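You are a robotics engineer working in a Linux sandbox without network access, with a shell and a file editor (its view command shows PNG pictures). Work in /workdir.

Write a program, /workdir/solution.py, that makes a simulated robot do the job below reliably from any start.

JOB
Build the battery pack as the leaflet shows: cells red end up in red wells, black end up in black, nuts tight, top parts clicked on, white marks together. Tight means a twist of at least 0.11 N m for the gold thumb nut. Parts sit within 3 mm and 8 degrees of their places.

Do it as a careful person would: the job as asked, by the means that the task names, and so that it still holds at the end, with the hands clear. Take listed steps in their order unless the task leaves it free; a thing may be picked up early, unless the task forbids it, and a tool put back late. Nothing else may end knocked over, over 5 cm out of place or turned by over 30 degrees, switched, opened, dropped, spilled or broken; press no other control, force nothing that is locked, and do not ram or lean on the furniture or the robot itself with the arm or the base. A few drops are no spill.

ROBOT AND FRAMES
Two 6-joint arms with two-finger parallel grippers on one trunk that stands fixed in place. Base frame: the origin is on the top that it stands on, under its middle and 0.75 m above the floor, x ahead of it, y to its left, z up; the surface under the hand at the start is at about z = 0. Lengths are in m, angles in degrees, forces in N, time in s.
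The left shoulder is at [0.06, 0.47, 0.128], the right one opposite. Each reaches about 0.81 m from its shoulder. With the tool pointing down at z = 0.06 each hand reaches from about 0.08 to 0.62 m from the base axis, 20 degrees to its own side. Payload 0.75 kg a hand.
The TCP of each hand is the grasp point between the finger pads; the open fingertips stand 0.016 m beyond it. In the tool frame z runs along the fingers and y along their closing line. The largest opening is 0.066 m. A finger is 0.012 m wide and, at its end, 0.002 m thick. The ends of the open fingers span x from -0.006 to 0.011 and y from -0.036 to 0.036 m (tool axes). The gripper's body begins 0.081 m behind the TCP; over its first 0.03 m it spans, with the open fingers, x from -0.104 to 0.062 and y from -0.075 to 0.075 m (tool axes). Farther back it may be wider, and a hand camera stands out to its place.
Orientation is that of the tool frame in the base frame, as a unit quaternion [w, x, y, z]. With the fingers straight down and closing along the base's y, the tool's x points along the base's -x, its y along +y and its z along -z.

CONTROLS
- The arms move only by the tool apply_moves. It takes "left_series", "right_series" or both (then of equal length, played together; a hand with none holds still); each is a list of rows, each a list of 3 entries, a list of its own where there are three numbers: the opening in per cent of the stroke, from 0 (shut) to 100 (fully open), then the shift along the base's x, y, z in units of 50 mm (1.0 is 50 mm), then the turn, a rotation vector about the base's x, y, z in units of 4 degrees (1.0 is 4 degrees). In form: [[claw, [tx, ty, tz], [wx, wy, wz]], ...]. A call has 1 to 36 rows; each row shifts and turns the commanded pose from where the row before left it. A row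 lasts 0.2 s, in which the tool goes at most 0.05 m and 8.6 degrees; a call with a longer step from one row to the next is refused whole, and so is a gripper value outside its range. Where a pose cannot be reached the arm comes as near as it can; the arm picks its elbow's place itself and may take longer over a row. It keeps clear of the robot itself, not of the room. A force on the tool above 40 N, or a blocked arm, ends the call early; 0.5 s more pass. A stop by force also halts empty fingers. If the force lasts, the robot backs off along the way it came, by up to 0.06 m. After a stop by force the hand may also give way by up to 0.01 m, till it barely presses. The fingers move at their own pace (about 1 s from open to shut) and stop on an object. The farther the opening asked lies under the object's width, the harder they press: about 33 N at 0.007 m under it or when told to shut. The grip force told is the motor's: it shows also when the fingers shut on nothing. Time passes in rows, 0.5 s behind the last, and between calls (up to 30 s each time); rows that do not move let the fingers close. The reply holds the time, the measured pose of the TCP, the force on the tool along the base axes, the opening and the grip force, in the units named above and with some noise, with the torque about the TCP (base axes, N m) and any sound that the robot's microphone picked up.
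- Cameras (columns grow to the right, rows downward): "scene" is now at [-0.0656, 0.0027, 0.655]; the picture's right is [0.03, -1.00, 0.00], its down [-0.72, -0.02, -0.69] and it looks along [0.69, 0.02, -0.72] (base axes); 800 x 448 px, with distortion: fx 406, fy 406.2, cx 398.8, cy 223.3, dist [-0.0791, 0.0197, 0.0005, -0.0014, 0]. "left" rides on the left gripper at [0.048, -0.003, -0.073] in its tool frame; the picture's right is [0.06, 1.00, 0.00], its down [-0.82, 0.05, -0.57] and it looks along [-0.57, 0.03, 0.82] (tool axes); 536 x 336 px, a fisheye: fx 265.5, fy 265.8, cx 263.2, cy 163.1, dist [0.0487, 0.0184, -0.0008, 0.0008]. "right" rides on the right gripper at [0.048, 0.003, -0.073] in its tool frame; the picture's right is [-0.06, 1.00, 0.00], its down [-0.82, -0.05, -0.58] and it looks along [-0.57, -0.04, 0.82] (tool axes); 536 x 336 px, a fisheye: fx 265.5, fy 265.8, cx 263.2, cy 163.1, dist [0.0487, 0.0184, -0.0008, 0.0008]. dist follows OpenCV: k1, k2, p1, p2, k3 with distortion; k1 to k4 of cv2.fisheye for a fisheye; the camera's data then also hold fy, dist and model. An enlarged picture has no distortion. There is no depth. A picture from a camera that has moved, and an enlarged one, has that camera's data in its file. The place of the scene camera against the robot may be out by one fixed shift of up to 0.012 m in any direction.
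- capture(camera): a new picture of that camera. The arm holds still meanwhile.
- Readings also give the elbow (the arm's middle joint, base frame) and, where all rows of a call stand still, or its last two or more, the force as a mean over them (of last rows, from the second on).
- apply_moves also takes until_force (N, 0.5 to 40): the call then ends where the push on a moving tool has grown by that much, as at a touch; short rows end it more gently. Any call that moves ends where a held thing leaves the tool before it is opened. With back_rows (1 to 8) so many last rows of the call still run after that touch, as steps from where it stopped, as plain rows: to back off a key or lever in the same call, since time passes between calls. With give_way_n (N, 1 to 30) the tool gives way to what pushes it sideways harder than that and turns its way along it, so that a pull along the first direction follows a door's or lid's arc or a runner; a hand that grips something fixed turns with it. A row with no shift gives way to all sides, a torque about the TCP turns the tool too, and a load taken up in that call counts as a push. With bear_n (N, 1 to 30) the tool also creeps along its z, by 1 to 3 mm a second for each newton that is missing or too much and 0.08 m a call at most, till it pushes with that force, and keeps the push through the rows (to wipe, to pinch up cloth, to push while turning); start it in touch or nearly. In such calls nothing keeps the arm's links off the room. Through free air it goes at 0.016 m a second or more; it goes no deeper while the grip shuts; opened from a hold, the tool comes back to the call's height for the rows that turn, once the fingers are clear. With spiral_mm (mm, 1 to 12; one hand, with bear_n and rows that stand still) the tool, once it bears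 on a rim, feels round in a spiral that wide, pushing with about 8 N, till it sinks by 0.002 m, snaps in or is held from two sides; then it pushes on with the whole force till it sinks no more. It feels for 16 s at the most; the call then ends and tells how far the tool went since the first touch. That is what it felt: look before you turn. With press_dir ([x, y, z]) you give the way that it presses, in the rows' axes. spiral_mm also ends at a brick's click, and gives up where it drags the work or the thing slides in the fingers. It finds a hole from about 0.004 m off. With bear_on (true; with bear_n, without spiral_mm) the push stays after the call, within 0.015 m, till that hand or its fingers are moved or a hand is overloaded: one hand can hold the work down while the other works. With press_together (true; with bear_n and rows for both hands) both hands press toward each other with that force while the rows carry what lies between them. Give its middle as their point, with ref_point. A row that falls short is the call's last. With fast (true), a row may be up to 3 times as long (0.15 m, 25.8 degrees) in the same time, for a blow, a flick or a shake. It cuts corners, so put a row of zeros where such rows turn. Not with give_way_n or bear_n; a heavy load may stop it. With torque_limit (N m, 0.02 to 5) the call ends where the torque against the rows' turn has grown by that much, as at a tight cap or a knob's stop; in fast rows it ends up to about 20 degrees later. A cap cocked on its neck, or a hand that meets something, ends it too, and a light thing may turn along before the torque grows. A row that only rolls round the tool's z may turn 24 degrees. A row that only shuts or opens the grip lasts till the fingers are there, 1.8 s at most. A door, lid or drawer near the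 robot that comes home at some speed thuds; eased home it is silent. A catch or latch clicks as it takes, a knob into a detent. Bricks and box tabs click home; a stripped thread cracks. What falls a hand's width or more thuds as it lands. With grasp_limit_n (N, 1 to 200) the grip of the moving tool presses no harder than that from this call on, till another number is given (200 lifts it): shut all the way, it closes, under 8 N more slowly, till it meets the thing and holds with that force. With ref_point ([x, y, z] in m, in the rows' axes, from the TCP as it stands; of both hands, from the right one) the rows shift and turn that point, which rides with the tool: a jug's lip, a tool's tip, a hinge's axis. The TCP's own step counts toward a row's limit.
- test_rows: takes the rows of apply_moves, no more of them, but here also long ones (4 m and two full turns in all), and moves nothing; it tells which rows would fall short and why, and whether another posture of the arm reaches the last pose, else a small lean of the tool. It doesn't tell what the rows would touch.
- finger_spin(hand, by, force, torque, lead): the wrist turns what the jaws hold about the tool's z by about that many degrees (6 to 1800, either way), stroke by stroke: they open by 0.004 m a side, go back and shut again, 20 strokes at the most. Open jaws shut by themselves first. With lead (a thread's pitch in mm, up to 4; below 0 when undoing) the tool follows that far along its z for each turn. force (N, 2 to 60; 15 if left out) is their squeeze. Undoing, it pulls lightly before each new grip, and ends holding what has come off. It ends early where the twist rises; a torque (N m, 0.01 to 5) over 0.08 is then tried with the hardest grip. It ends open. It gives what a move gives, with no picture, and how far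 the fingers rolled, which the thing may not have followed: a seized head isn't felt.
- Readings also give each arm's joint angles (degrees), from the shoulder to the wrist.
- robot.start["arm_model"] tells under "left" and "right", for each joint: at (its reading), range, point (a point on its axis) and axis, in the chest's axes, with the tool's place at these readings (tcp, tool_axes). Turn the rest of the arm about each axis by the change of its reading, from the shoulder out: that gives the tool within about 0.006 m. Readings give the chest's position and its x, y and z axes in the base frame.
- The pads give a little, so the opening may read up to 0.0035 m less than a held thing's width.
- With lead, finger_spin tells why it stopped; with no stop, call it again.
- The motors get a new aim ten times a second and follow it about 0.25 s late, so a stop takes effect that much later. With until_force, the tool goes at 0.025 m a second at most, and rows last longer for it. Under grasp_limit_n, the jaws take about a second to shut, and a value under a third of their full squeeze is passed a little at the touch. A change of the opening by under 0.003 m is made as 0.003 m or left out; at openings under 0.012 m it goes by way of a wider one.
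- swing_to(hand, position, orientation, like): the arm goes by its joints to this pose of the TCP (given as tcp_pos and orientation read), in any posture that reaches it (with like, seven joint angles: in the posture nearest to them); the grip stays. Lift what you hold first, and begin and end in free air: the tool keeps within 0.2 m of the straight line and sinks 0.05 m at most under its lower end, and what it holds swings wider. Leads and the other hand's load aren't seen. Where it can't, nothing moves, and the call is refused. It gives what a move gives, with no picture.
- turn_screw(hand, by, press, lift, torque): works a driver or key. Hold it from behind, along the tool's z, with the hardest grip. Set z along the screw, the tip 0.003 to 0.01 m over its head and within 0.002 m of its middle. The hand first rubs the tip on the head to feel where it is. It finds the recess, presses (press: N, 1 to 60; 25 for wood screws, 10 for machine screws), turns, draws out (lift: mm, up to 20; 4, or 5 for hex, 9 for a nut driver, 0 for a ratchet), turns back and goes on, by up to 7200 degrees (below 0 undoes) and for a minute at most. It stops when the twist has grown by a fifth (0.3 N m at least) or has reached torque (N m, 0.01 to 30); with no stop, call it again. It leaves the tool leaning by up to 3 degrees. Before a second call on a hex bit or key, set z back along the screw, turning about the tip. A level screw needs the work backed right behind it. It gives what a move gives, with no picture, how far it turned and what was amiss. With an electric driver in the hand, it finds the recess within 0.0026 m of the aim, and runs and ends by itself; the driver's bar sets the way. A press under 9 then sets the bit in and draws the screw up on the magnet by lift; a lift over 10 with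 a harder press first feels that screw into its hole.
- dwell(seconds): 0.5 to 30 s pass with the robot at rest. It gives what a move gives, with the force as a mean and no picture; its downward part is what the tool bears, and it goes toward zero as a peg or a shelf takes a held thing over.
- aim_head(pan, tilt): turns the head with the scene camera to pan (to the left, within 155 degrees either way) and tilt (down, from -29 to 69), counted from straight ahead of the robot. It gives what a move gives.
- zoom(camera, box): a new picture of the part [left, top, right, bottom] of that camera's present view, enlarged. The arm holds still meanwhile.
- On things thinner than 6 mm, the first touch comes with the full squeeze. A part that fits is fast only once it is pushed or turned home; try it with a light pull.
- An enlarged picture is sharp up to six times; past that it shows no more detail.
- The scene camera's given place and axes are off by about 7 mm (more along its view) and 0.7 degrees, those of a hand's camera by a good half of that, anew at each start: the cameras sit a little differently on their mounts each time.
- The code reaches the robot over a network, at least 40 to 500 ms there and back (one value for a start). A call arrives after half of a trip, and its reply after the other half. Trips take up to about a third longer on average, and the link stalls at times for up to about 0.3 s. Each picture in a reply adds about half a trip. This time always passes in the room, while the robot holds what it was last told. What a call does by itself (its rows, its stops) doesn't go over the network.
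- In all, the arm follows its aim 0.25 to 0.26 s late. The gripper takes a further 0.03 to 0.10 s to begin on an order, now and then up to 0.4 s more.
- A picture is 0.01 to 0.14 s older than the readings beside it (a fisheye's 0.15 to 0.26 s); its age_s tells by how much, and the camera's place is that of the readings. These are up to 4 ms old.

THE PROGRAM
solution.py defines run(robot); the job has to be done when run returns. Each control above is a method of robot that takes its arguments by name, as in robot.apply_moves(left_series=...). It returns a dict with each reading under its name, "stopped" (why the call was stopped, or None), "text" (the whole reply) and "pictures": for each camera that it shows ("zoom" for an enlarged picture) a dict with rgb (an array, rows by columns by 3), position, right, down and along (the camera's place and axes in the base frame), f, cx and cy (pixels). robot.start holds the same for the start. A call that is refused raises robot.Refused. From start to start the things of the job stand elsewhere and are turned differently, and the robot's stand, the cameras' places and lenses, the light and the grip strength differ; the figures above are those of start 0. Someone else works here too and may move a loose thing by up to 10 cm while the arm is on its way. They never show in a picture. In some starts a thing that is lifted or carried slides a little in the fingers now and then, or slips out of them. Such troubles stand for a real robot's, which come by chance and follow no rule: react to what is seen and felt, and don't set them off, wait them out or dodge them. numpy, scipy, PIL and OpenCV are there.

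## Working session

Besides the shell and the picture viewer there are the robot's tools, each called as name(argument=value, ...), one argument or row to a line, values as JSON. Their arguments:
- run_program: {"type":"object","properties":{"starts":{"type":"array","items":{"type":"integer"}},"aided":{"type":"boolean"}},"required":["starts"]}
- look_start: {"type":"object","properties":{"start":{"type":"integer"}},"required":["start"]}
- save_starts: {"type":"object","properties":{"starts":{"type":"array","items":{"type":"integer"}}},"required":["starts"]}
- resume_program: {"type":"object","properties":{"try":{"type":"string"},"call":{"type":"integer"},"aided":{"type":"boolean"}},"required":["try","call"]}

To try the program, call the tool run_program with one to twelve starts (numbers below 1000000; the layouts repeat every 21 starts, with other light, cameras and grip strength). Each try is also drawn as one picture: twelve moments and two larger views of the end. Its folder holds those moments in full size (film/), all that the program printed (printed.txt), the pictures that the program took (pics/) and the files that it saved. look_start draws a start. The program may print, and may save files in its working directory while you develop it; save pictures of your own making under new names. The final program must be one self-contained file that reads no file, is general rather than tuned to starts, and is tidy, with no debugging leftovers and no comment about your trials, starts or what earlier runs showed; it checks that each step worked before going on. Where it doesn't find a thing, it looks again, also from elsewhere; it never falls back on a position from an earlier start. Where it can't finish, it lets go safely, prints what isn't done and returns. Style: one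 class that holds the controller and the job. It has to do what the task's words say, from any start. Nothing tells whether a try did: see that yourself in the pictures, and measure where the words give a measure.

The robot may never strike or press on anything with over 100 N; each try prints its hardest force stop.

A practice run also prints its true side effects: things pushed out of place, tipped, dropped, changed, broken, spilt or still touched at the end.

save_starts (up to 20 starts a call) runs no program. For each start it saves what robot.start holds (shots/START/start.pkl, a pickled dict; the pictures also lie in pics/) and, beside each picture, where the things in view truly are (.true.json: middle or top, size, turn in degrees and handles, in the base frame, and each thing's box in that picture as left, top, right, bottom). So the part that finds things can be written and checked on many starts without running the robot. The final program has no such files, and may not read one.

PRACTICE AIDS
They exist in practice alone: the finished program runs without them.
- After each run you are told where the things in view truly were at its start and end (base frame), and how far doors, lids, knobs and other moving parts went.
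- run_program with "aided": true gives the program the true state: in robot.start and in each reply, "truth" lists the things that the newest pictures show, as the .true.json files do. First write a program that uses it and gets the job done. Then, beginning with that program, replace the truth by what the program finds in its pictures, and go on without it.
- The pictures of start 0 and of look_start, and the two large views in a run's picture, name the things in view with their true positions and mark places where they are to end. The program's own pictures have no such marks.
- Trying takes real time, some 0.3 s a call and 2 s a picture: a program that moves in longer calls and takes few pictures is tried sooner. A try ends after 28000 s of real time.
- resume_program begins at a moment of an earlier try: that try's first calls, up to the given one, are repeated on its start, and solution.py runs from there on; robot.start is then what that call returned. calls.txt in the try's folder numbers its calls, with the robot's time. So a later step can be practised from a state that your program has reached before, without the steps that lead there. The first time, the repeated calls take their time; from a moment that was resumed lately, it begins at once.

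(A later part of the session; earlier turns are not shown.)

```bash
cd /workdir; python3 - <<'E'
import sys; sys.path.append('/workdir/dev'); from ed import sub
sub('45_handling',"""        steps = [(motions, stage) for stage in np.linspace(0, force, int(np.ceil(force / 10)) + 1)[1:]
                 for motions in [straight] + [ring[:3], ring[3:6], ring[6:]] * (push_fit and stage < 18)]
""","""        circling = [ring[:3], ring[3:6], ring[6:]] if push_fit else []
        steps = [(motions, stage) for stage in np.linspace(0, force, int(np.ceil(force / 10)) + 1)[1:]
                 for motions in [straight] + (circling if stage < 18 else [])]
""")
E
cat src/45_handling.py
```

```text
    # ------------------------------------------------------------ planning

    def site(self, arm, part, holds, poses, play, lift=35):
        """All ways for an arm to hold a part at each of these poses, by pose, spin and grasp, with their costs.

        The jaws open by the play there, and the hand has to come from so far above; with no lift, it is in the air.
        """
        spun = np.array(poses)[:, None] @ part.kind.spins
        hands = spun[:, :, None] @ np.array([hold.T for hold in holds])
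        cost = posture_cost(arm, hands, 27 if arm.held else 34) + aversion(arm, hands)
        cost += [1 + hold.cost / 2 for hold in holds]
        return Record(arm=arm, shape=part.shape, holds=holds, poses=spun, play=play, lift=lift, hands=hands,
                      cost=cost, least=cost.min(1), known=set(), obstacles=self.obstacles(without=part))

    def examine(self, site, index):
        """What the arm would touch or hide in one way to hold a part, as a cost."""
        arm, T = site.arm, site.hands[index]
        opening = min(site.holds[index[2]].span + site.play, FULL_OPENING)
        away = shifted(T, site.lift * Z) if site.lift else T @ pose(-40 * Z)
        if (cost := posture_cost(arm, away, 18 if arm.held else 24)) >= BLOCKED:
            return BLOCKED
        bodies = arm_bodies(arm.base, T, opening)
        if (near := crowding(bodies, site.obstacles)) >= BLOCKED:
            return BLOCKED
        if not arm.held:
            near += crowding(bodies[:5], obstacle_set([body(site.shape, site.poses[index[:2]])]))
        hidden = cast(bodies[2:], self.eye[:3, 3], unit(place(T, [TIP]) - self.eye[:3, 3]))[3][0] >= 0
        return near + 2 * hidden + (cost + crowding(arm_bodies(arm.base, away, opening), site.obstacles)) / 4

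    def cheapest(self, steps):
        """The cheapest route along some steps (see cheapest_chain); only what seems cheapest is examined."""
        def charge(site, index, cost):
            site.cost[index] += cost
            site.least[index[0]] = site.cost[index[0]].min(0)
            return cost

        best = Record(cost=BLOCKED / 5, stops=[])
        for count in range(3000 if all(steps) else 0):
            cost, stops = cheapest_chain(steps)
            if cost + count / 50 >= best.cost:
                break
            for site, index in sorted(stops, key=lambda stop: len(stop[0].poses)):
                if index not in site.known and cost < best.cost:
                    site.known.add(index)
                    cost += charge(site, index, self.examine(site, index) - 1)
            meeting = [arm_bodies(site.arm.base, site.hands[index], 40)[4:] for site, index in stops if not site.lift]
            if cost < best.cost and meeting and crowding(meeting[0], obstacle_set(meeting[1])) > 1:
                charge(*stops[2], 3)
            elif cost < best.cost:
                best = Record(cost=cost, stops=[
                    Record(arm=site.arm, aloft=not site.lift, T=site.poses[index[:2]], spin=index[1],
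                           hold=site.holds[index[2]]) for site, index in stops])
        return best

    def resting_poses(self, part, R):
        """Poses in which a part, lying as the rotation tells, could be laid down on free spots of the tray or mat."""
        others = [thing for thing in self.obstacles(without=part).bodies if not among(thing.shape, (TRAY, BENCH))]
        spots = [(x, y, self.floor(place(self.tray.T, [x, y, 0])) - TRAY_FLOOR)
                 for x in (-105, -70, -20, 40) for y in range(-540, 541, 40)]
        turns = [turn(yaw * Z) @ R for yaw in range(0, 360 // len(part.kind.spins) if abs(R[2, 2]) > 0.9 else 360, 15)]
        centre = part.shape.middle
        poses = np.array([self.tray.T @ pose(spot - (R @ centre) * [1, 1, 0] - (part.shape.points @ R[2]).min() * Z, R)
                          for spot in spots for R in turns])
        ground = place(poses, part.shape.probes) * [1, 1, 0] + (TRAY_FLOOR + 4) * Z
        return list(poses[gaps(ground, others + [body(TRAY_FITTINGS, self.tray.T)], 14).min(1) > 13])

    def makeshifts(self, arm, part):
        """Some grasps, askew or off centre if need be, by which an arm can take a part from where it lies."""
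        holds, skews, offsets = [], (0, 12, -12, 24, -24), (0, 5, -5)
        for hold, skew, aside, along in itertools.product(part.kind.grasps[::2], skews, offsets, offsets):
            T = part.T @ hold.T
            T = about(place(T, TIP), skew * Z) @ shifted(T, along * np.cross(T[:3, 1], Z)) @ pose(aside * Y)
            cost = hold.cost + (abs(skew) + abs(aside) + abs(along)) / 3
            holds.append(grasp(inverse(part.T) @ T, hold.width, cost, skew))
        site = self.site(arm, part, holds, [part.T], 14)
        order = np.argsort(site.cost + np.random.default_rng(0).uniform(0, 6, site.cost.shape), axis=None)[:1500]
        ways = (index for index in zip(*np.unravel_index(order, site.cost.shape)) if site.cost[index] < BLOCKED)
        return list(itertools.islice((holds[index[2]] for index in ways if self.examine(site, index) < 20), 30))

    def legs(self, part, arms, first, last, holds=None):
        """For each arm, the two sites between which it could carry a part; first and last give poses and room."""
        legs = []
        for arm in arms:
            usable = holds(arm, part) if holds else part.kind.grasps
            for poses, *room in (first, last):
                if usable and len(poses) == 1:
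                    least = self.site(arm, part, usable, poses, *room).least[0]
                    usable = list(itertools.compress(usable, least < BLOCKED))
            if usable:
                legs.append([self.site(arm, part, usable, *end) for end in (first, last)])
        return legs

    def routes(self, part, seat):
        """Ever more roundabout routes to a seat: directly, from hand to hand, or by laying the part down on the way."""
        start, end = ([part.T], 14), ([seat], 7, part.kind.gates[0] + 28)
        yield [self.legs(part, self.arms, start, end)]
        if part.kind is CELL:
            aloft = [pose(point, turn(yaw * Z) @ ON_SIDE) @ pose(-CELL.shape.middle) for yaw in range(0, 360, 30)
                     for point in ([430, -130, 170], [430, 130, 170], [480, 0, 220])], 20, 0
            by_the_foot = [hold for hold in CELL.grasps if place(seat @ hold.T, TIP)[2] < WELL_FLOOR + CELL_LENGTH / 2]
            for giver in sorted(self.arms, key=lambda arm: norm(arm.base - middle(part))):
                yield [self.legs(part, [giver], start, aloft, lambda *_: by_the_foot),
                       self.legs(part, [self.other(giver)], aloft, end)]
        if poses := self.resting_poses(part, part.kind.rests[0]):
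            laid_down = poses, 14
            onward = self.legs(part, self.arms, laid_down, end)
            yield [self.legs(part, self.arms, start, laid_down), onward]
            away = self.legs(part, self.arms, start, laid_down, self.makeshifts)
            yield [away, onward]
            holds = part.kind.grasps[::len(part.kind.grasps) // 100 + 1]
            yield [away, self.legs(part, self.arms, laid_down, laid_down, lambda *_: holds), onward]

    def plan(self, parts, seat):
        """The best route by which one of some parts can get to a seat; roundabout ones are tried only as needed."""
        parts, found = sorted(parts, key=lambda part: norm(middle(part) - seat[:3, 3])), []
        rounds = itertools.zip_longest(*[self.routes(part, seat) for part in parts], fillvalue=[[]])
        for count, choices in enumerate(rounds):
            for part, steps in zip(parts, choices):
                route = self.cheapest(steps)
                found += [Record(part=part, **vars(route))] if route.stops else []
                if len(found) > 1 and min(one.cost for one in found) < 22 + 8 * count:
                    break
            if found and min(one.cost for one in found) < 22 + 8 * count:
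                break
        if not found:
            raise RuntimeError('no way was found to bring a part to its place')
        return min(found, key=lambda one: one.cost)

    def way_for_held(self, arm, choices, lift=35):
        """The best pose for a part as it truly lies in the fingers, from the first list of poses that has one."""
        hold = grasp(inverse(arm.grip), arm.width)
        for poses in filter(None, choices):
            if stops := self.cheapest([[[self.site(arm, arm.held, [hold], poses, 7, lift)] * 2]]).stops:
                return stops[0]
        raise RuntimeError(f'the {arm.name} hand cannot set the {arm.held.kind.name} down as it holds it')

    # ------------------------------------------------------------ handling

    def forget(self, part):
        self.parts = [one for one in self.parts if one is not part]

    def close_on(self, arm, part, hold):
        """Shuts the fingers on a part and checks by their opening that it is between them."""
        self.set_jaws(arm, 0)
        if not hold.width - 5 < arm.opening < hold.span + 2.5:
            self.set_jaws(arm, hold.span + 14)
            return False
        squared = arm.opening < (hold.width + hold.span) / 2 - 1
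        off_centre = place(inverse(arm.T) @ part.T @ hold.T, TIP)[1]
        part.T = about(place(arm.T, TIP), squared * hold.skew * Z) @ shifted(part.T, -off_centre * arm.T[:3, 1])
        arm.held, arm.width, arm.grip = part, hold.width if squared else hold.span, inverse(arm.T) @ part.T
        return True

    def rise(self, arm, height):
        self.glide(arm, shifted(true_pose(arm, arm.aim), height * Z), 6)
        self.trust(arm)

    def lift_off(self, arm):
        """Takes a hand up from its work; shut fingertips that lie lower than the cover are drawn back from its rim."""
        height = place(arm.T, TIP)[2]
        if height < COVER_SEAT and not (arm.claw or arm.held):
            self.rise(arm, 12)
            self.glide(arm, arm.T @ pose(-60 * Z), 8)
            self.trust(arm)
        elif height < 150:
            self.rise(arm, 35)

    def pick(self, part, stop):
        arm, hold = stop.arm, stop.hold
        part.T = stop.T
        rise = place(part.T, part.shape.points)[:, 2].max() - place(part.T @ hold.T, TIP)[2] + 14
        self.park(self.other(arm))
        self.travel(arm, shifted(part.T @ hold.T, rise * Z), hold.span + 14)
        for doubt in (3, 1):
            self.look(arm, part, doubt * np.array([1, 1, 0.8]), doubt, 1 + doubt)
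            if part.score < 0.28:
                self.forget(part)
                raise RuntimeError(f'the {part.kind.name} is no longer where it was')
            level(part)
            T = part.T @ hold.T
            self.settle(arm, shifted(T, (rise - 8) * Z), place(T, TIP) + rise * Z, [1, 1, 4, 1, 1, 1], 3)
        self.nudge(arm, T, place(T, TIP), [0.4, 0.4, 0.5, 0.5, 0.5, 0.5])
        self.settle(arm, T, place(T, TIP), [1, 1, 1, 1.2, 1.2, 1.2], 5)
        grasped = self.close_on(arm, part, hold)
        self.rise(arm, rise + 12)
        if not grasped:
            raise RuntimeError(f'the fingers missed the {part.kind.name}')

    def look_at_held(self, arm, doubt, *also):
        part = arm.held
        self.look(arm, part, doubt, 2.5 * doubt * min(1, 40 / part.shape.radius), 1.5 + doubt, also=also)
        if part.score < 0.15:
            raise RuntimeError(f'the {part.kind.name} has slipped')

    def let_go(self, arm, play=8):
        arm.held = None
        self.set_jaws(arm, arm.width + play)

    def hand_over(self, part, give, take):
        giver, taker = give.arm, take.arm
        self.travel(giver, give.T @ inverse(giver.grip))
        self.look_at_held(giver, 1.5)
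        hold = grasp(inverse(give.T) @ take.T @ take.hold.T, take.hold.width)
        self.travel(taker, part.T @ hold.T @ pose(-45 * Z), hold.width + 24)
        for back in (22, 0):
            self.look(taker, part, 1, 1, 4)
            giver.grip = inverse(giver.T) @ part.T
            T = part.T @ hold.T @ pose(-back * Z)
            self.glide(taker, T, 6)
            self.settle(taker, T, place(T, TIP), [0.8, 0.8, 0.8, 1.2, 1.2, 1.2], 4)
        if not self.close_on(taker, part, hold):
            raise RuntimeError('the second hand missed the cell')
        self.let_go(giver, 22)
        self.glide(giver, giver.T @ pose(-45 * Z), 8)
        self.park(giver)

    def lay_down(self, arm, *wishes):
        """Lays the held part on the tray: as wished, or else in any way that it can lie, or just as it is held."""
        part = arm.held
        anyhow = ([shifted(T, short * Z) for T in self.resting_poses(part, R)]
                  for short in (0, 4, 10) for R in part.kind.rests + [part.T[:3, :3]])
        T = self.way_for_held(arm, itertools.chain([wishes], anyhow)).T
        self.travel(arm, shifted(T, 25 * Z) @ inverse(arm.grip))
        self.look(arm, part, 1.5, 3)
        self.glide(arm, shifted(T, 8 * Z) @ inverse(arm.grip), 6)
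        self.settle(arm, shifted(T, 6 * Z) @ inverse(arm.grip), T[:3, 3], [3, 3, 2, 1, 1, 2], 2)
        self.glide(arm, shifted(T, -2 * Z) @ inverse(arm.grip), 3)
        self.let_go(arm, 12)
        part.T = T
        self.rise(arm, 30)
        self.look(arm, part, 3, 3, 5)

    def bear(self, arm, point, force, push_fit=False):
        """Pushes down at a point, harder and harder up to a force or till a click, and eases off again.

        With a push fit the hand circles while the push is light, so that a part that hangs on a rim finds its way in,
        and it keeps a little of the push at the end, so as not to draw the part out again.
        """
        def push(motions, to):
            path = [reading_for(arm, motion @ T) for motion in motions]
            return self.play(arm, path, 2, Record(point=point, forces=np.linspace(reached, to, len(path) + 1)[1:]))

        T, clicks, reached, straight = true_pose(arm, arm.aim), self.clicks, 0, [pose()] * 4
        ring = [shifted(about(point, np.sin(np.radians(2 * a)) * Z), 1.3 * turn(a * Z) @ X) for a in range(0, 360, 45)]
        circling = [ring[:3], ring[3:6], ring[6:]] if push_fit else []
        steps = [(motions, stage) for stage in np.linspace(0, force, int(np.ceil(force / 10)) + 1)[1:]
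                 for motions in [straight] + (circling if stage < 18 else [])]
        for motions, stage in steps + [(straight[:2], force)]:
            reached = 0 if push(motions, stage) else stage
            self.note('bear', arm)
            T = shifted(T, min(arm.T[2, 3] - T[2, 3] - 1, 0) * Z)
            if self.clicks > clicks:
                break
        push(straight, 6 * push_fit)

    def insert(self, arm, target):
        """Lowers the held part into its seat past each of its gates, feeling for the way where it is stopped."""
        part, gates, clicks = arm.held, arm.held.kind.gates, self.clicks
        spin = part.kind.spins[self.way_for_held(arm, [[self.seat(target)]], gates[0] + 28).spin]
        foot = part.shape.middle - np.sign(target.T[2, 2]) * (part.shape.high - part.shape.low)[2] / 2 * Z
        long = norm(part.shape.high[:2]) / 60
        turns = [0.7 / max(long, 1)] * 2 + [3 if len(part.kind.spins) > 2 else min(0.3 / long, 0.8)]

        def seat():
            return self.seat(target) @ spin

        def offset():
            return np.r_[place(part.T, foot) - place(seat(), foot), twist_between(seat(), part.T)[5]]

        def aim(height, lead=np.zeros(3)):
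            T = shifted(about(seat()[:3, 3], lead[2] * Z) @ seat(), [*lead[:2], height])
            return T @ inverse(arm.grip), place(T, foot)

        def next_gate(margin):
            """Looks for the first gate that the part, with its higher end, has not passed by a margin."""
            self.look_at_held(arm, 0.6, seat())
            self.note('looked', arm, seat())
            heights = place(part.T, part.shape.points)[:, 2] - place(seat(), part.shape.points)[:, 2]
            ahead = [gate for gate in gates if max(heights.mean(), heights.max() - 1) > gate - margin]
            part.place = None if ahead == gates else target
            return max(ahead, default=0)

        def feel(gate, attempt):
            lead = np.zeros(3)
            for k, depth in enumerate(LIGHT_FEEL if attempt % 2 else FIRM_FEEL):
                self.nudge(arm, *aim(gate - depth, lead), [0.15, 0.15, 1, *turns], 3)
                self.note('feel', arm, seat())
                if offset()[2] < gate - 2:
                    break
                bearing = 1.1 * k + 2.4 * attempt
                spot = (0.35 + 0.04 * attempt) * np.sqrt(k) * np.array([np.cos(bearing), np.sin(bearing), 0])
                lead = lead + np.clip(spot - offset()[[0, 1, 3]], -1.2, 1.2) * [1, 1, turns[2] < 3]
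                lead = spot + np.clip(lead - spot, [-1.8, -1.8, -1], [1.8, 1.8, 1])
            self.trust(arm)

        def click_home():
            """Pushes till the part clicks; returns the gate from which to start again if it stays high."""
            for _ in range(2):
                if self.clicks == clicks:
                    self.glide(arm, aim(offset()[2] - 2)[0], 3)
                    self.bear(arm, aim(0)[1], part.kind.push, push_fit=True)
                    self.note('pushed', arm, seat())
                if self.clicks == clicks and next_gate(gates[0] - 2.7):
                    return gates[0]
            return 0

        self.travel(arm, aim(gates[0] + 28)[0])
        self.look_at_held(arm, 2, seat())
        gate, tried = gates[0], []
        while gate:
            if tried.count(gate) == 8:
                raise RuntimeError(f'the {part.kind.name} does not go into its place')
            tried.append(gate)
            self.glide(arm, aim(gate + 9)[0], 6)
            self.settle(arm, *aim(gate + 7), [0.8, 0.8, 2, *turns], 3)
            if next_gate(1.5) > gate:
                gate = gates[0]
                continue
            self.settle(arm, *aim(gate + 3.5), [0.5, 0.5, 1.5, *turns], 3)
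            feel(gate, tried.count(gate) - 1)
            gate = next_gate(0.5 if target.on else 1.5)
            if target.on and not gate:
                gate = click_home()
        if part.kind is NUT:
            self.swing(arm, arm.T, middle(part), 0, self.free_arc(arm, arm.T, part, self.obstacles()), 3)
            self.drive(arm, [arm.aim], 0)
        elif not target.on:
            self.glide(arm, aim(-1)[0], 3)
            self.note('down', arm, seat())
            self.bear(arm, aim(0)[1], part.kind.push)
            self.note('pushed', arm, seat())
        self.let_go(arm)
        self.rise(arm, 35)
        clicked = bool(target.on) and self.clicks > clicks
        part.T = seat() if clicked else part.T
        self.confirm(arm, part, clicked)

    def touch(self, arms, part, point, turns, run_up):
        """Sets shut fingertips down on a point that goes with a part; returns the arm that suited best."""
        arm, T = self.best_pose(arms, [pose(point + 3 * Z, R) @ pose(-TIP + 5 * np.sign(R[2, 0].round(3)) * X)
                                       for R in turns], 0)
        hand = inverse(part.T) @ T
        self.note('touch', arm, T)
        self.park(self.other(arm))
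        self.travel(arm, shifted(T, 10 * Z) @ pose(-run_up * Z), 0)
        for height in (6, 1):
            self.look(arm, part, 0.4, 0.4)
            self.glide(arm, shifted(part.T @ hand, height * Z), 6)
            self.settle(arm, shifted(part.T @ hand, height * Z), point, [1, 1, 2, 2, 2, 2], 3)
        self.nudge(arm, shifted(part.T @ hand, -5 * Z), point, [0.4, 0.4, 1, 2, 2, 2], 3)
        return arm

    def press(self, part):
        """Presses a part home with shut fingertips; a push fit that lies low and does not click was home already."""
        above = middle(part) + 100 * Z
        top = above - cast([part], above, -Z[None])[0][0] * Z
        turns = [tool(azimuth, lean) for azimuth in range(0, 360, 15) for lean in range(-50, 51, 10)]
        clicks, arm = self.clicks, self.touch(self.arms, part, top, turns, 8)
        low = self.miss(part, part.place)[1] < 0.9
        self.bear(arm, top, min(2 * part.kind.push, 34))
        self.rise(arm, 25)
        self.set_jaws(arm, 40)
        self.confirm(arm, part, bool(part.place.on) and (low or self.clicks > clicks))

    # ------------------------------------------------------------ the nuts

    def free_arc(self, arm, T, nut, obstacles):
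        """By how many degrees a hand is free to go clockwise round a nut from a pose, with its elbow well bent."""
        last = joint_angles(arm.base, T)
        for degrees in np.arange(0, 166, SWING_STEP):
            hand = about(middle(nut), -degrees * Z) @ T
            q = joint_angles(arm.base, hand)
            if (np.abs(q - last).max() > 20 or q[2] - arm.errors[2] < 46 or posture_cost(arm, hand) > 3.6
                    or crowding(arm_bodies(arm.base, hand, NUT_OPENING), obstacles) > 6):
                return max(degrees - SWING_STEP, 0)
            last = q
        return degrees

    def longest_stroke(self, arm, nut):
        """The first pose and the arc of the longest stroke by which an arm can turn a nut."""
        obstacles, strokes = self.obstacles(arm, nut), []
        for hold in NUT.grasps:
            degrees = 0
            while degrees < 360 and hold.T[2, 2] < -0.55:
                T = nut.T @ hinge(2, -degrees) @ hold.T
                arc = self.free_arc(arm, T, nut, obstacles)
                if arc and crowding(arm_bodies(arm.base, shifted(T, 35 * Z), NUT_OPENING), obstacles) >= BLOCKED:
                    arc = 0
                strokes.append((arc - 60 * T[2, 2] - 5 * aversion(arm, T), T, arc))
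                degrees += arc + SWING_STEP
        return max(strokes, key=lambda stroke: (stroke[2] > 0, stroke[0]))[1:]

    def swing(self, arm, T, axis, first, last, force=0, slide=0 * Z, **limits):
        """Takes a hand round an upright axis between two clockwise angles from a pose, bearing down with a force."""
        shares = np.linspace(0, 1, int(np.ceil(abs(last - first) / SWING_STEP)) + 1)[1:]
        path = [reading_for(arm, shifted(about(axis, -(first + share * (last - first)) * Z) @ T, share * slide))
                for share in shares]
        return self.play(arm, path, 2, Record(point=axis, forces=np.full(len(path), force)), **limits)

    def pull_tight(self, arm, axis, arc):
        """Turns a held nut on in small steps till it resists firmly; returns the twist that it reached, in N m."""
        T, moments, twists = arm.T, [], []
        for degrees in np.arange(0, min(arc, 39) + 1, 3):
            stopped = self.swing(arm, T, axis, degrees - 3, degrees, 7)
            moments.append(arm.moment @ arm.T[:3, 2] / arm.T[2, 2])
            twists.append(np.mean(moments[-2:]) - moments[0])
            self.note('twist', arm, moments)
            if stopped or twists[-1] > 0.21:
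                break
        return max(twists)

    def pin_down(self, arm, nut):
        """Sets fingertips on the corner of the holder that is far from a nut, to keep it from turning with the nut."""
        corner = place(self.holder.T, [-38, -1.1 * nut.place.T[1, 3], WELL_FLOOR])
        turns = [tool(heading(corner - arm.base) + turned, lean) for turned in range(-45, 46, 15) for lean in (36, 44)]
        self.touch([arm], self.seated(COVER), corner, turns, 60)

    def tighten(self, nut):
        """Runs a nut down stroke by stroke while the other hand holds the pack, and pulls it tight once it resists.

        Each stroke also draws the nut a little toward where it stood, from which the strokes would make it creep.
        """
        def tie():
            nut.T = shifted(self.seat(nut.place), np.clip(self.miss(nut, nut.place)[1], -0.5, 6) * Z)

        def in_sight():
            tie()
            self.look(arm, nut, [0.05, 0.05, 0.6], 0.05, 4, 1.5)
            self.note('nut', nut, helper)
            return nut.score > 0.25

        tie()
        self.recover()
        arm, helper = self.arms[::int(np.sign(nut.place.T[1, 3]))]
        pinned = self.longest_stroke(arm, nut)[1] > 40 and self.attempt(self.pin_down, helper, nut)
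        if not pinned:
            self.recover()
            self.survey()
            arm, helper = sorted(self.arms, key=lambda one: -self.longest_stroke(one, nut)[1])
        tie()
        T, arc = self.longest_stroke(arm, nut)
        self.note('stroke', arm, T, arc)
        if not arc:
            raise RuntimeError('no hand can turn the nut')
        hand, home, resists, tight = shifted(T, -middle(nut)), middle(nut), False, False
        self.travel(arm, shifted(T, 22 * Z), NUT_OPENING)
        if in_sight():
            self.settle(arm, shifted(hand, middle(nut) + 12 * Z), middle(nut), [1.5, 1.5, 3, 1, 1, 2], 3)
        for _ in range(int(3600 / max(arc, 40))):
            if pinned:
                self.drive(helper, [helper.aim], 1, Record(point=place(helper.T, TIP), forces=[10]))
            if not in_sight():
                break
            axis, seen, low = middle(nut), nut.T, self.miss(nut, nut.place)[1] < 0.8
            self.settle(arm, shifted(hand, axis), axis, [0.7, 0.7, 1, 0.8, 0.8, 3], 4)
            if not self.close_on(arm, nut, grasp(inverse(seen) @ arm.T, NUT.grasps[0].width)):
                raise RuntimeError('the fingers missed the nut')
            start, slide = true_pose(arm, arm.aim), np.clip(0.3 * (home - axis), -1.5, 1.5) * [1, 1, 0]
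            if resists and low:
                tight, resists = self.pull_tight(arm, axis, arc) > 0.16, False
            else:
                resists = bool(self.swing(arm, start, axis, 0, arc, 3, slide, torque_limit=0.1 + 0.1 * resists))
            self.drive(arm, [arm.aim], 0)
            self.let_go(arm, NUT_OPENING - arm.width)
            self.trust(arm)
            nut.T = seen
            if tight:
                break
            self.swing(arm, shifted(hand, axis + 1.5 * Z), axis, -twist_between(start, arm.T)[5], 0)
        self.lift_off(arm)
        self.lift_off(helper)
        self.confirm(arm, nut, tight)
```

```bash
cd /workdir; cat src/50_job.py; cat dev/wrap.py
```

```text
    # ------------------------------------------------------------ the job

    def seated(self, kind):
        return next((part for part in self.parts if part.place and part.kind is kind), None)

    def seat(self, target):
        return (self.seated(target.on) or self.holder).T @ target.T

    def occupant(self, target):
        return next((part for part in self.parts if part.place is target), None)

    def done(self, target):
        return any(part.place is target and part.fast for part in self.parts)

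    def miss(self, part, target):
        """How far a part lies from a place: sideways, in height, and by its turn."""
        seat = self.seat(target)
        shift = middle(part) - place(seat, part.shape.middle)
        if len(part.kind.spins) > 2:
            return norm(shift[:2]), shift[2], angle(part.T[:3, 2], seat[:3, 2])
        return norm(shift[:2]), shift[2], min(apart(part.T, seat @ spin)[1] for spin in part.kind.spins)

    def in_place(self, part):
        aside, high, turned = self.miss(part, part.place)
        return part.score > 0.3 and aside < 2.6 and turned < 7 and high < part.kind.gates[0] - 1

    def confirm(self, arm, part, locked):
        """Looks whether a part that was let go is in its place; locked tells that it has clicked or turned tight.

        If it does not seem to be in its place, the head camera has another look with the arms out of its way.
        """
        left, doubt, part.fast = part.T, 0.35 if locked else 1, locked
        _, hand = self.look(arm, part, doubt * np.array([0.8, 0.8, 1.2]), 1.3 * doubt)
        self.note('miss', part, part.place)
        if locked and part.score > 0.15:
            return
        if not self.in_place(part):
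            self.recover()
            part.T, views = left, [hand, self.head_view(surround(part, left))]
            fit([(view, part) for view in views], [freedom([part], middle(part), 0.8 * doubt, 1.3 * doubt)], 3)
            rate(views, part)
            self.note('miss', part, part.place)
        if part.score < 0.25:
            self.forget(part)
        elif not self.in_place(part):
            part.place, part.fast = None, False
        elif not (part.place.on or part.kind is NUT):
            part.fast = self.miss(part, part.place)[1] < 1.6

    def bring(self, target):
        """Takes a loose part to a place, or one stage nearer to it."""
        if not self.loose(target.kind):
            return self.hunt(target)
        route = self.plan(self.loose(target.kind), self.seat(target))
        self.note('plan', route)
        first, *stages, last = route.stops
        self.pick(route.part, first)
        if stages and not stages[0].aloft:
            return self.lay_down(first.arm, stages[0].T)
        if stages:
            self.hand_over(route.part, *stages)
        self.insert(last.arm, target)

    def advance(self, target):
        """Brings a part to a place or makes it fast there; one that stays high is to be taken out again."""
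        self.survey()
        part = self.occupant(target)
        if not part:
            return self.bring(target)
        (self.tighten if part.kind is NUT else self.press)(part)
        if part.place and not part.fast and self.miss(part, target)[1] > 3.5:
            part.place = None

    def recover(self):
        """Frees both hands and takes them out of the way."""
        for arm in sorted(self.arms, key=lambda one: one.held is not None):
            if arm.held and arm.opening < arm.width - 5:
                self.forget(arm.held)
                self.let_go(arm, 14)
            if arm.held and arm.held.place:
                self.let_go(arm)
            self.lift_off(arm)
            if arm.held:
                self.find_pack(self.tiles()[0])
                self.lay_down(arm)
            self.park(arm)

    def attempt(self, step, *arguments):
        """Runs a step and tells whether it went without trouble."""
        try:
            step(*arguments)
        except (RuntimeError, ValueError, cv2.error, self.robot.Refused) as trouble:
            print(f'Trouble: {trouble}.')
            self.note('trouble', trouble)
            return False
        return True

    def clear_hands(self):
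        """Frees the hands after trouble, and has them shun the poses at which it came."""
        for arm in self.arms:
            arm.shunned.append(arm.T)
        return any(self.attempt(self.recover) for _ in range(3))

    def persist(self, step, done, tries):
        """Repeats a step till it is done; after any trouble the hands are freed first."""
        for _ in range(tries):
            if done() or not (self.attempt(step) or self.clear_hands()):
                break
        return done()

    def fill(self, target):
        for arm in self.arms:
            arm.shunned = []
        return self.persist(lambda: self.advance(target), lambda: self.done(target), 12)

    def abandon(self, arm):
        """Lowers what a hand still holds onto whatever lies under it, and lets go of it."""
        if part := arm.held:
            below = middle(part)[2] - cast(self.obstacles().bodies, middle(part), -Z[None])[0][0]
            self.attempt(self.rise, arm, max(below, 0) - place(part.T, part.shape.points)[:, 2].min())
        self.let_go(arm, 20)
        self.rise(arm, 60)

    def spread_arms(self):
        """Takes the arms out of the head camera's view, high above whatever stands on the bench."""
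        for arm in self.arms:
            raised, goal = arm.read - 8 * np.eye(6)[1], joint_angles(arm.shoulder, arm.rest)
            self.drive(arm, [*np.linspace(arm.read, raised, 4)[1:], *np.linspace(raised, goal, 22)[1:]])
            self.trust(arm)

    def prepare(self):
        """Finds what stands on the bench and calibrates the arms; tells whether that worked."""
        return (any(self.attempt(self.spread_arms) for _ in range(2))
                and any(self.attempt(self.find_fixtures, *gaze) for gaze in ((0, 52), (0, 47), (8, 56), (-8, 56)))
                and self.attempt(self.survey)
                and all(self.persist(lambda: self.calibrate(arm), lambda: arm.calibrated, 4) for arm in self.arms))

    def build(self):
        if self.prepare():
            all(self.fill(target) for target in PLACES)
            if not self.clear_hands():
                for arm in self.arms:
                    self.attempt(self.abandon, arm)
        left = [target.name for target in PLACES if not self.done(target)]
        print(f'Not done: {", ".join(left)}.' if left else 'The pack is built.')


def run(robot):
    PackBuilder(robot).build()


import pickle, time, traceback
np.set_printoptions(precision=2, suppress=True, linewidth=200)
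_out = []
import builtins
def print(*a):
    _out.append(' '.join(str(x) for x in a).replace('np.float64', '').replace('np.int64', ''))
    if _out[-1].startswith(('Trouble', 'Not done', 'The pack')): builtins.print(_out[-1][:110])
def r2(x): return np.round(np.asarray(x, float), 2)
class Dev(PackBuilder):
    def __init__(s, robot):
        s.log = []; s.ready = []; s.n = 0; s.start = {k: v for k, v in robot.start.items()}
        global SNAP
        if robot.start['t'] < 5: SNAP = None
        if SNAP: s.robot = robot; restore(s, SNAP)
        else: super().__init__(robot)
    def call(s, control, **kw):
        pre = {a.name: dict(aim=a.aim.copy(), way=a.way.copy(), command=a.command.copy(), read=a.read.copy()) for a in s.arms}
        r = super().call(control, **kw); s.n += 1
        d = {k: v for k, v in r.items() if k != 'pictures'}
        d['pictures'] = {c: {k: v for k, v in p.items() if k != 'rgb'} for c, p in r.get('pictures', {}).items()}
        d.update(control=control, args=kw, pre=pre, who=[f.name for f in traceback.extract_stack()[-8:-1]], post={a.name: dict(read=a.read.copy(), T=a.T.copy()) for a in s.arms})
        s.log.append(d)
        if r.get('stopped'): print(s.n, 'STOPPED', r['stopped'])
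        snd = [l for l in r.get('text', '').split('\n') if any(w in l for w in ('sound', 'heard', 'click', 'thud', 'crack', 'microphone', 'snap'))]
        if snd: print(s.n, 'SOUND', snd)
        return r
    def learn(s, arm, free, view):
        m = arm.mount; q = free.step @ inverse(free.prior) @ free.step; super().learn(arm, free, view); s.last = free
        if q > 25: print(s.n, '  SURPRISE', round(q))
        if not s.parts or arm.name not in s.ready: print(s.n, '  cal', r2(free.step), r2(twist_between(m, arm.mount)))
    def look(s, arm, p, *more, **kw):
        b = p.T.copy(); g = arm.grip.copy() if arm.held else None; h = s.holder.T
        v = super().look(arm, p, *more, **kw)
        print(s.n, '  look', arm.name[0], r2(s.last.step), p.kind.name, round(p.score, 2), r2(twist_between(b if p is not arm.held else g, p.T if p is not arm.held else arm.grip)).tolist(), 'H', r2(agreement(v, *s.landmarks())), r2(twist_between(h, s.holder.T)[[0, 1, 5]]))
        return v
    def tiles(s):
        v = super().tiles()
        if s.parts: print(s.n, ' tiles H', r2(agreement(v, s.holder)), ' '.join(f"{p.kind.name[:3]}{'*' * bool(p.place)}:{a[0]:.2f}/{a[1]}" for p in s.parts for a in [agreement(v, p)]))
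        return v
    def calibrate(s, arm):
        super().calibrate(arm); s.ready.append(arm.name); print(s.n, 'calib', arm.name, arm.errors[:9], 'mount', twist_between(arm.given_mount, arm.mount))
    def note(s, what, *a):
        if what == 'plan':
            print(s.n, 'plan', round(a[0].cost, 1), [(t.arm.name, round(angle(-(t.T @ t.hold.T)[:3, 2], Z)), round(t.hold.width), joint_angles(t.arm.base, t.T @ t.hold.T).round().astype(int).tolist()) for t in a[0].stops]); return
        if what == 'mount': print(s.n, 'mount', r2(twist_between(a[0].given_mount, a[0].mount)), [r2(agreement([v], t)).tolist() for v, t in a[1]]); s.pairs = None; return
        if what == 'miss': print(s.n, '  miss', r2(s.miss(*a)), 'holder', r2(twist_between(s.tray.T, s.holder.T)[[0, 1, 5]])); return
        if what == 'guess': print(s.n, '  guess', [(round(p.score, 2), r2(s.miss(p, p.place)).tolist()) for p in a[0]]); return
        if what == 'trouble':
            if not isinstance(a[0], RuntimeError): print(traceback.format_exc()[-900:])
            return
        if what == 'twist': print(s.n, '    twist', round(a[1][-1] - a[1][0], 3), 'lag', r2(twist_between(true_pose(a[0], a[0].aim), a[0].T))); return
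        if what == 'nut': print(s.n, '    nut', r2(s.miss(a[0], a[0].place)), 'holder', r2(twist_between(s.tray.T, s.holder.T)[[0, 1, 5]]), 'helper', r2(twist_between(true_pose(a[1], a[1].aim), a[1].T)[:3]), [e for e in s.log if a[1].name + '_wrist_force' in e][-1][a[1].name + '_wrist_force']); return
        if what == 'touch': print(s.n, 'touch', a[0].name, round(angle(-a[1][:3, 2], Z)), joint_angles(a[0].base, a[1]).round()); return
        if what == 'stroke': print(s.n, 'stroke', a[0].name, round(angle(-a[1][:3, 2], Z)), a[2], joint_angles(a[0].base, a[1]).round()); return
        if what == 'bear': print(s.n, '    bear', r2(twist_between(true_pose(a[0], a[0].aim), a[0].T)), s.log[-1].get(a[0].name + '_mean force')); return
        arm, seat = a[:2]; part = a[2] if len(a) > 2 else arm.held
        h = (part.shape.high - part.shape.low)[2] / 2
        foot = part.shape.middle - h * Z * np.sign(seat[2, 2])
        last = [e for e in s.log if arm.name + '_wrist_force' in e][-1]
        print(s.n, '   ', what, place(part.T, foot) - place(seat, foot), twist_between(seat, part.T)[3:], 'F', last[arm.name + '_wrist_force'], 'open', round(arm.opening, 1))
    def fill(s, target):
        k = [i for i, p in enumerate(PLACES) if p is target][0]
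        if k >= UPTO: return False
        if s.done(target): return True
        open(f'snap_{k}.txt', 'w').write(f'{s.n} ' + snapshot(s)); print(s.n, '=====', k, target.name, 'cpu', round(time.process_time()))
        return super().fill(target)
    def prepare(s):
        if SNAP:
            for a in s.arms: a.shunned = []
        return bool(SNAP) or super().prepare()
    def save(s):
        pickle.dump(s.log, open('log.pkl', 'wb')); pickle.dump(s.start, open('start.pkl', 'wb'))
def run(robot):
    b = Dev(robot)
    try: b.build()
    except Exception: print(traceback.format_exc()[-1500:])
    finally: b.save(); print('calls', b.n, 'cpu', round(time.process_time())); open('dev.txt', 'w').write('\n'.join(_out) + '\n')

import io, base64, zlib
def _named():
    out = {}
    for k, v in globals().items():
        if isinstance(v, Record) and k.isupper():
            out[k] = v
            if hasattr(v, 'shape') and k != 'BASE': out[k + '.shape'] = v.shape
    for k, v in enumerate(FINGERTIPS + FINGER_ROOTS + [l for _, l in LINKS]): out['arm%d' % k] = v
    for k, v in enumerate(PLACES): out['place%d' % k] = v
    return out
def snapshot(s):
    ids = {id(v): k for k, v in _named().items()}; f = io.BytesIO()
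    class P(pickle.Pickler):
        def persistent_id(_, o): return ids.get(id(o)) if isinstance(o, Record) else None
    d = {k: v for k, v in vars(s).items() if k not in ('robot', 'log', 'start', 'last')}
    d['lenses'] = {c: {**p, 'rgb': np.zeros(p['rgb'].shape[:2] + (0,))} for c, p in s.lenses.items()}
    P(f).dump(d); return base64.b64encode(zlib.compress(f.getvalue())).decode()
def restore(s, text):
    names = _named()
    class U(pickle.Unpickler):
        def persistent_load(_, k): return names[k]
    vars(s).update(U(io.BytesIO(zlib.decompress(base64.b64decode(text)))).load())
SNAP, UPTO = None, 99
```

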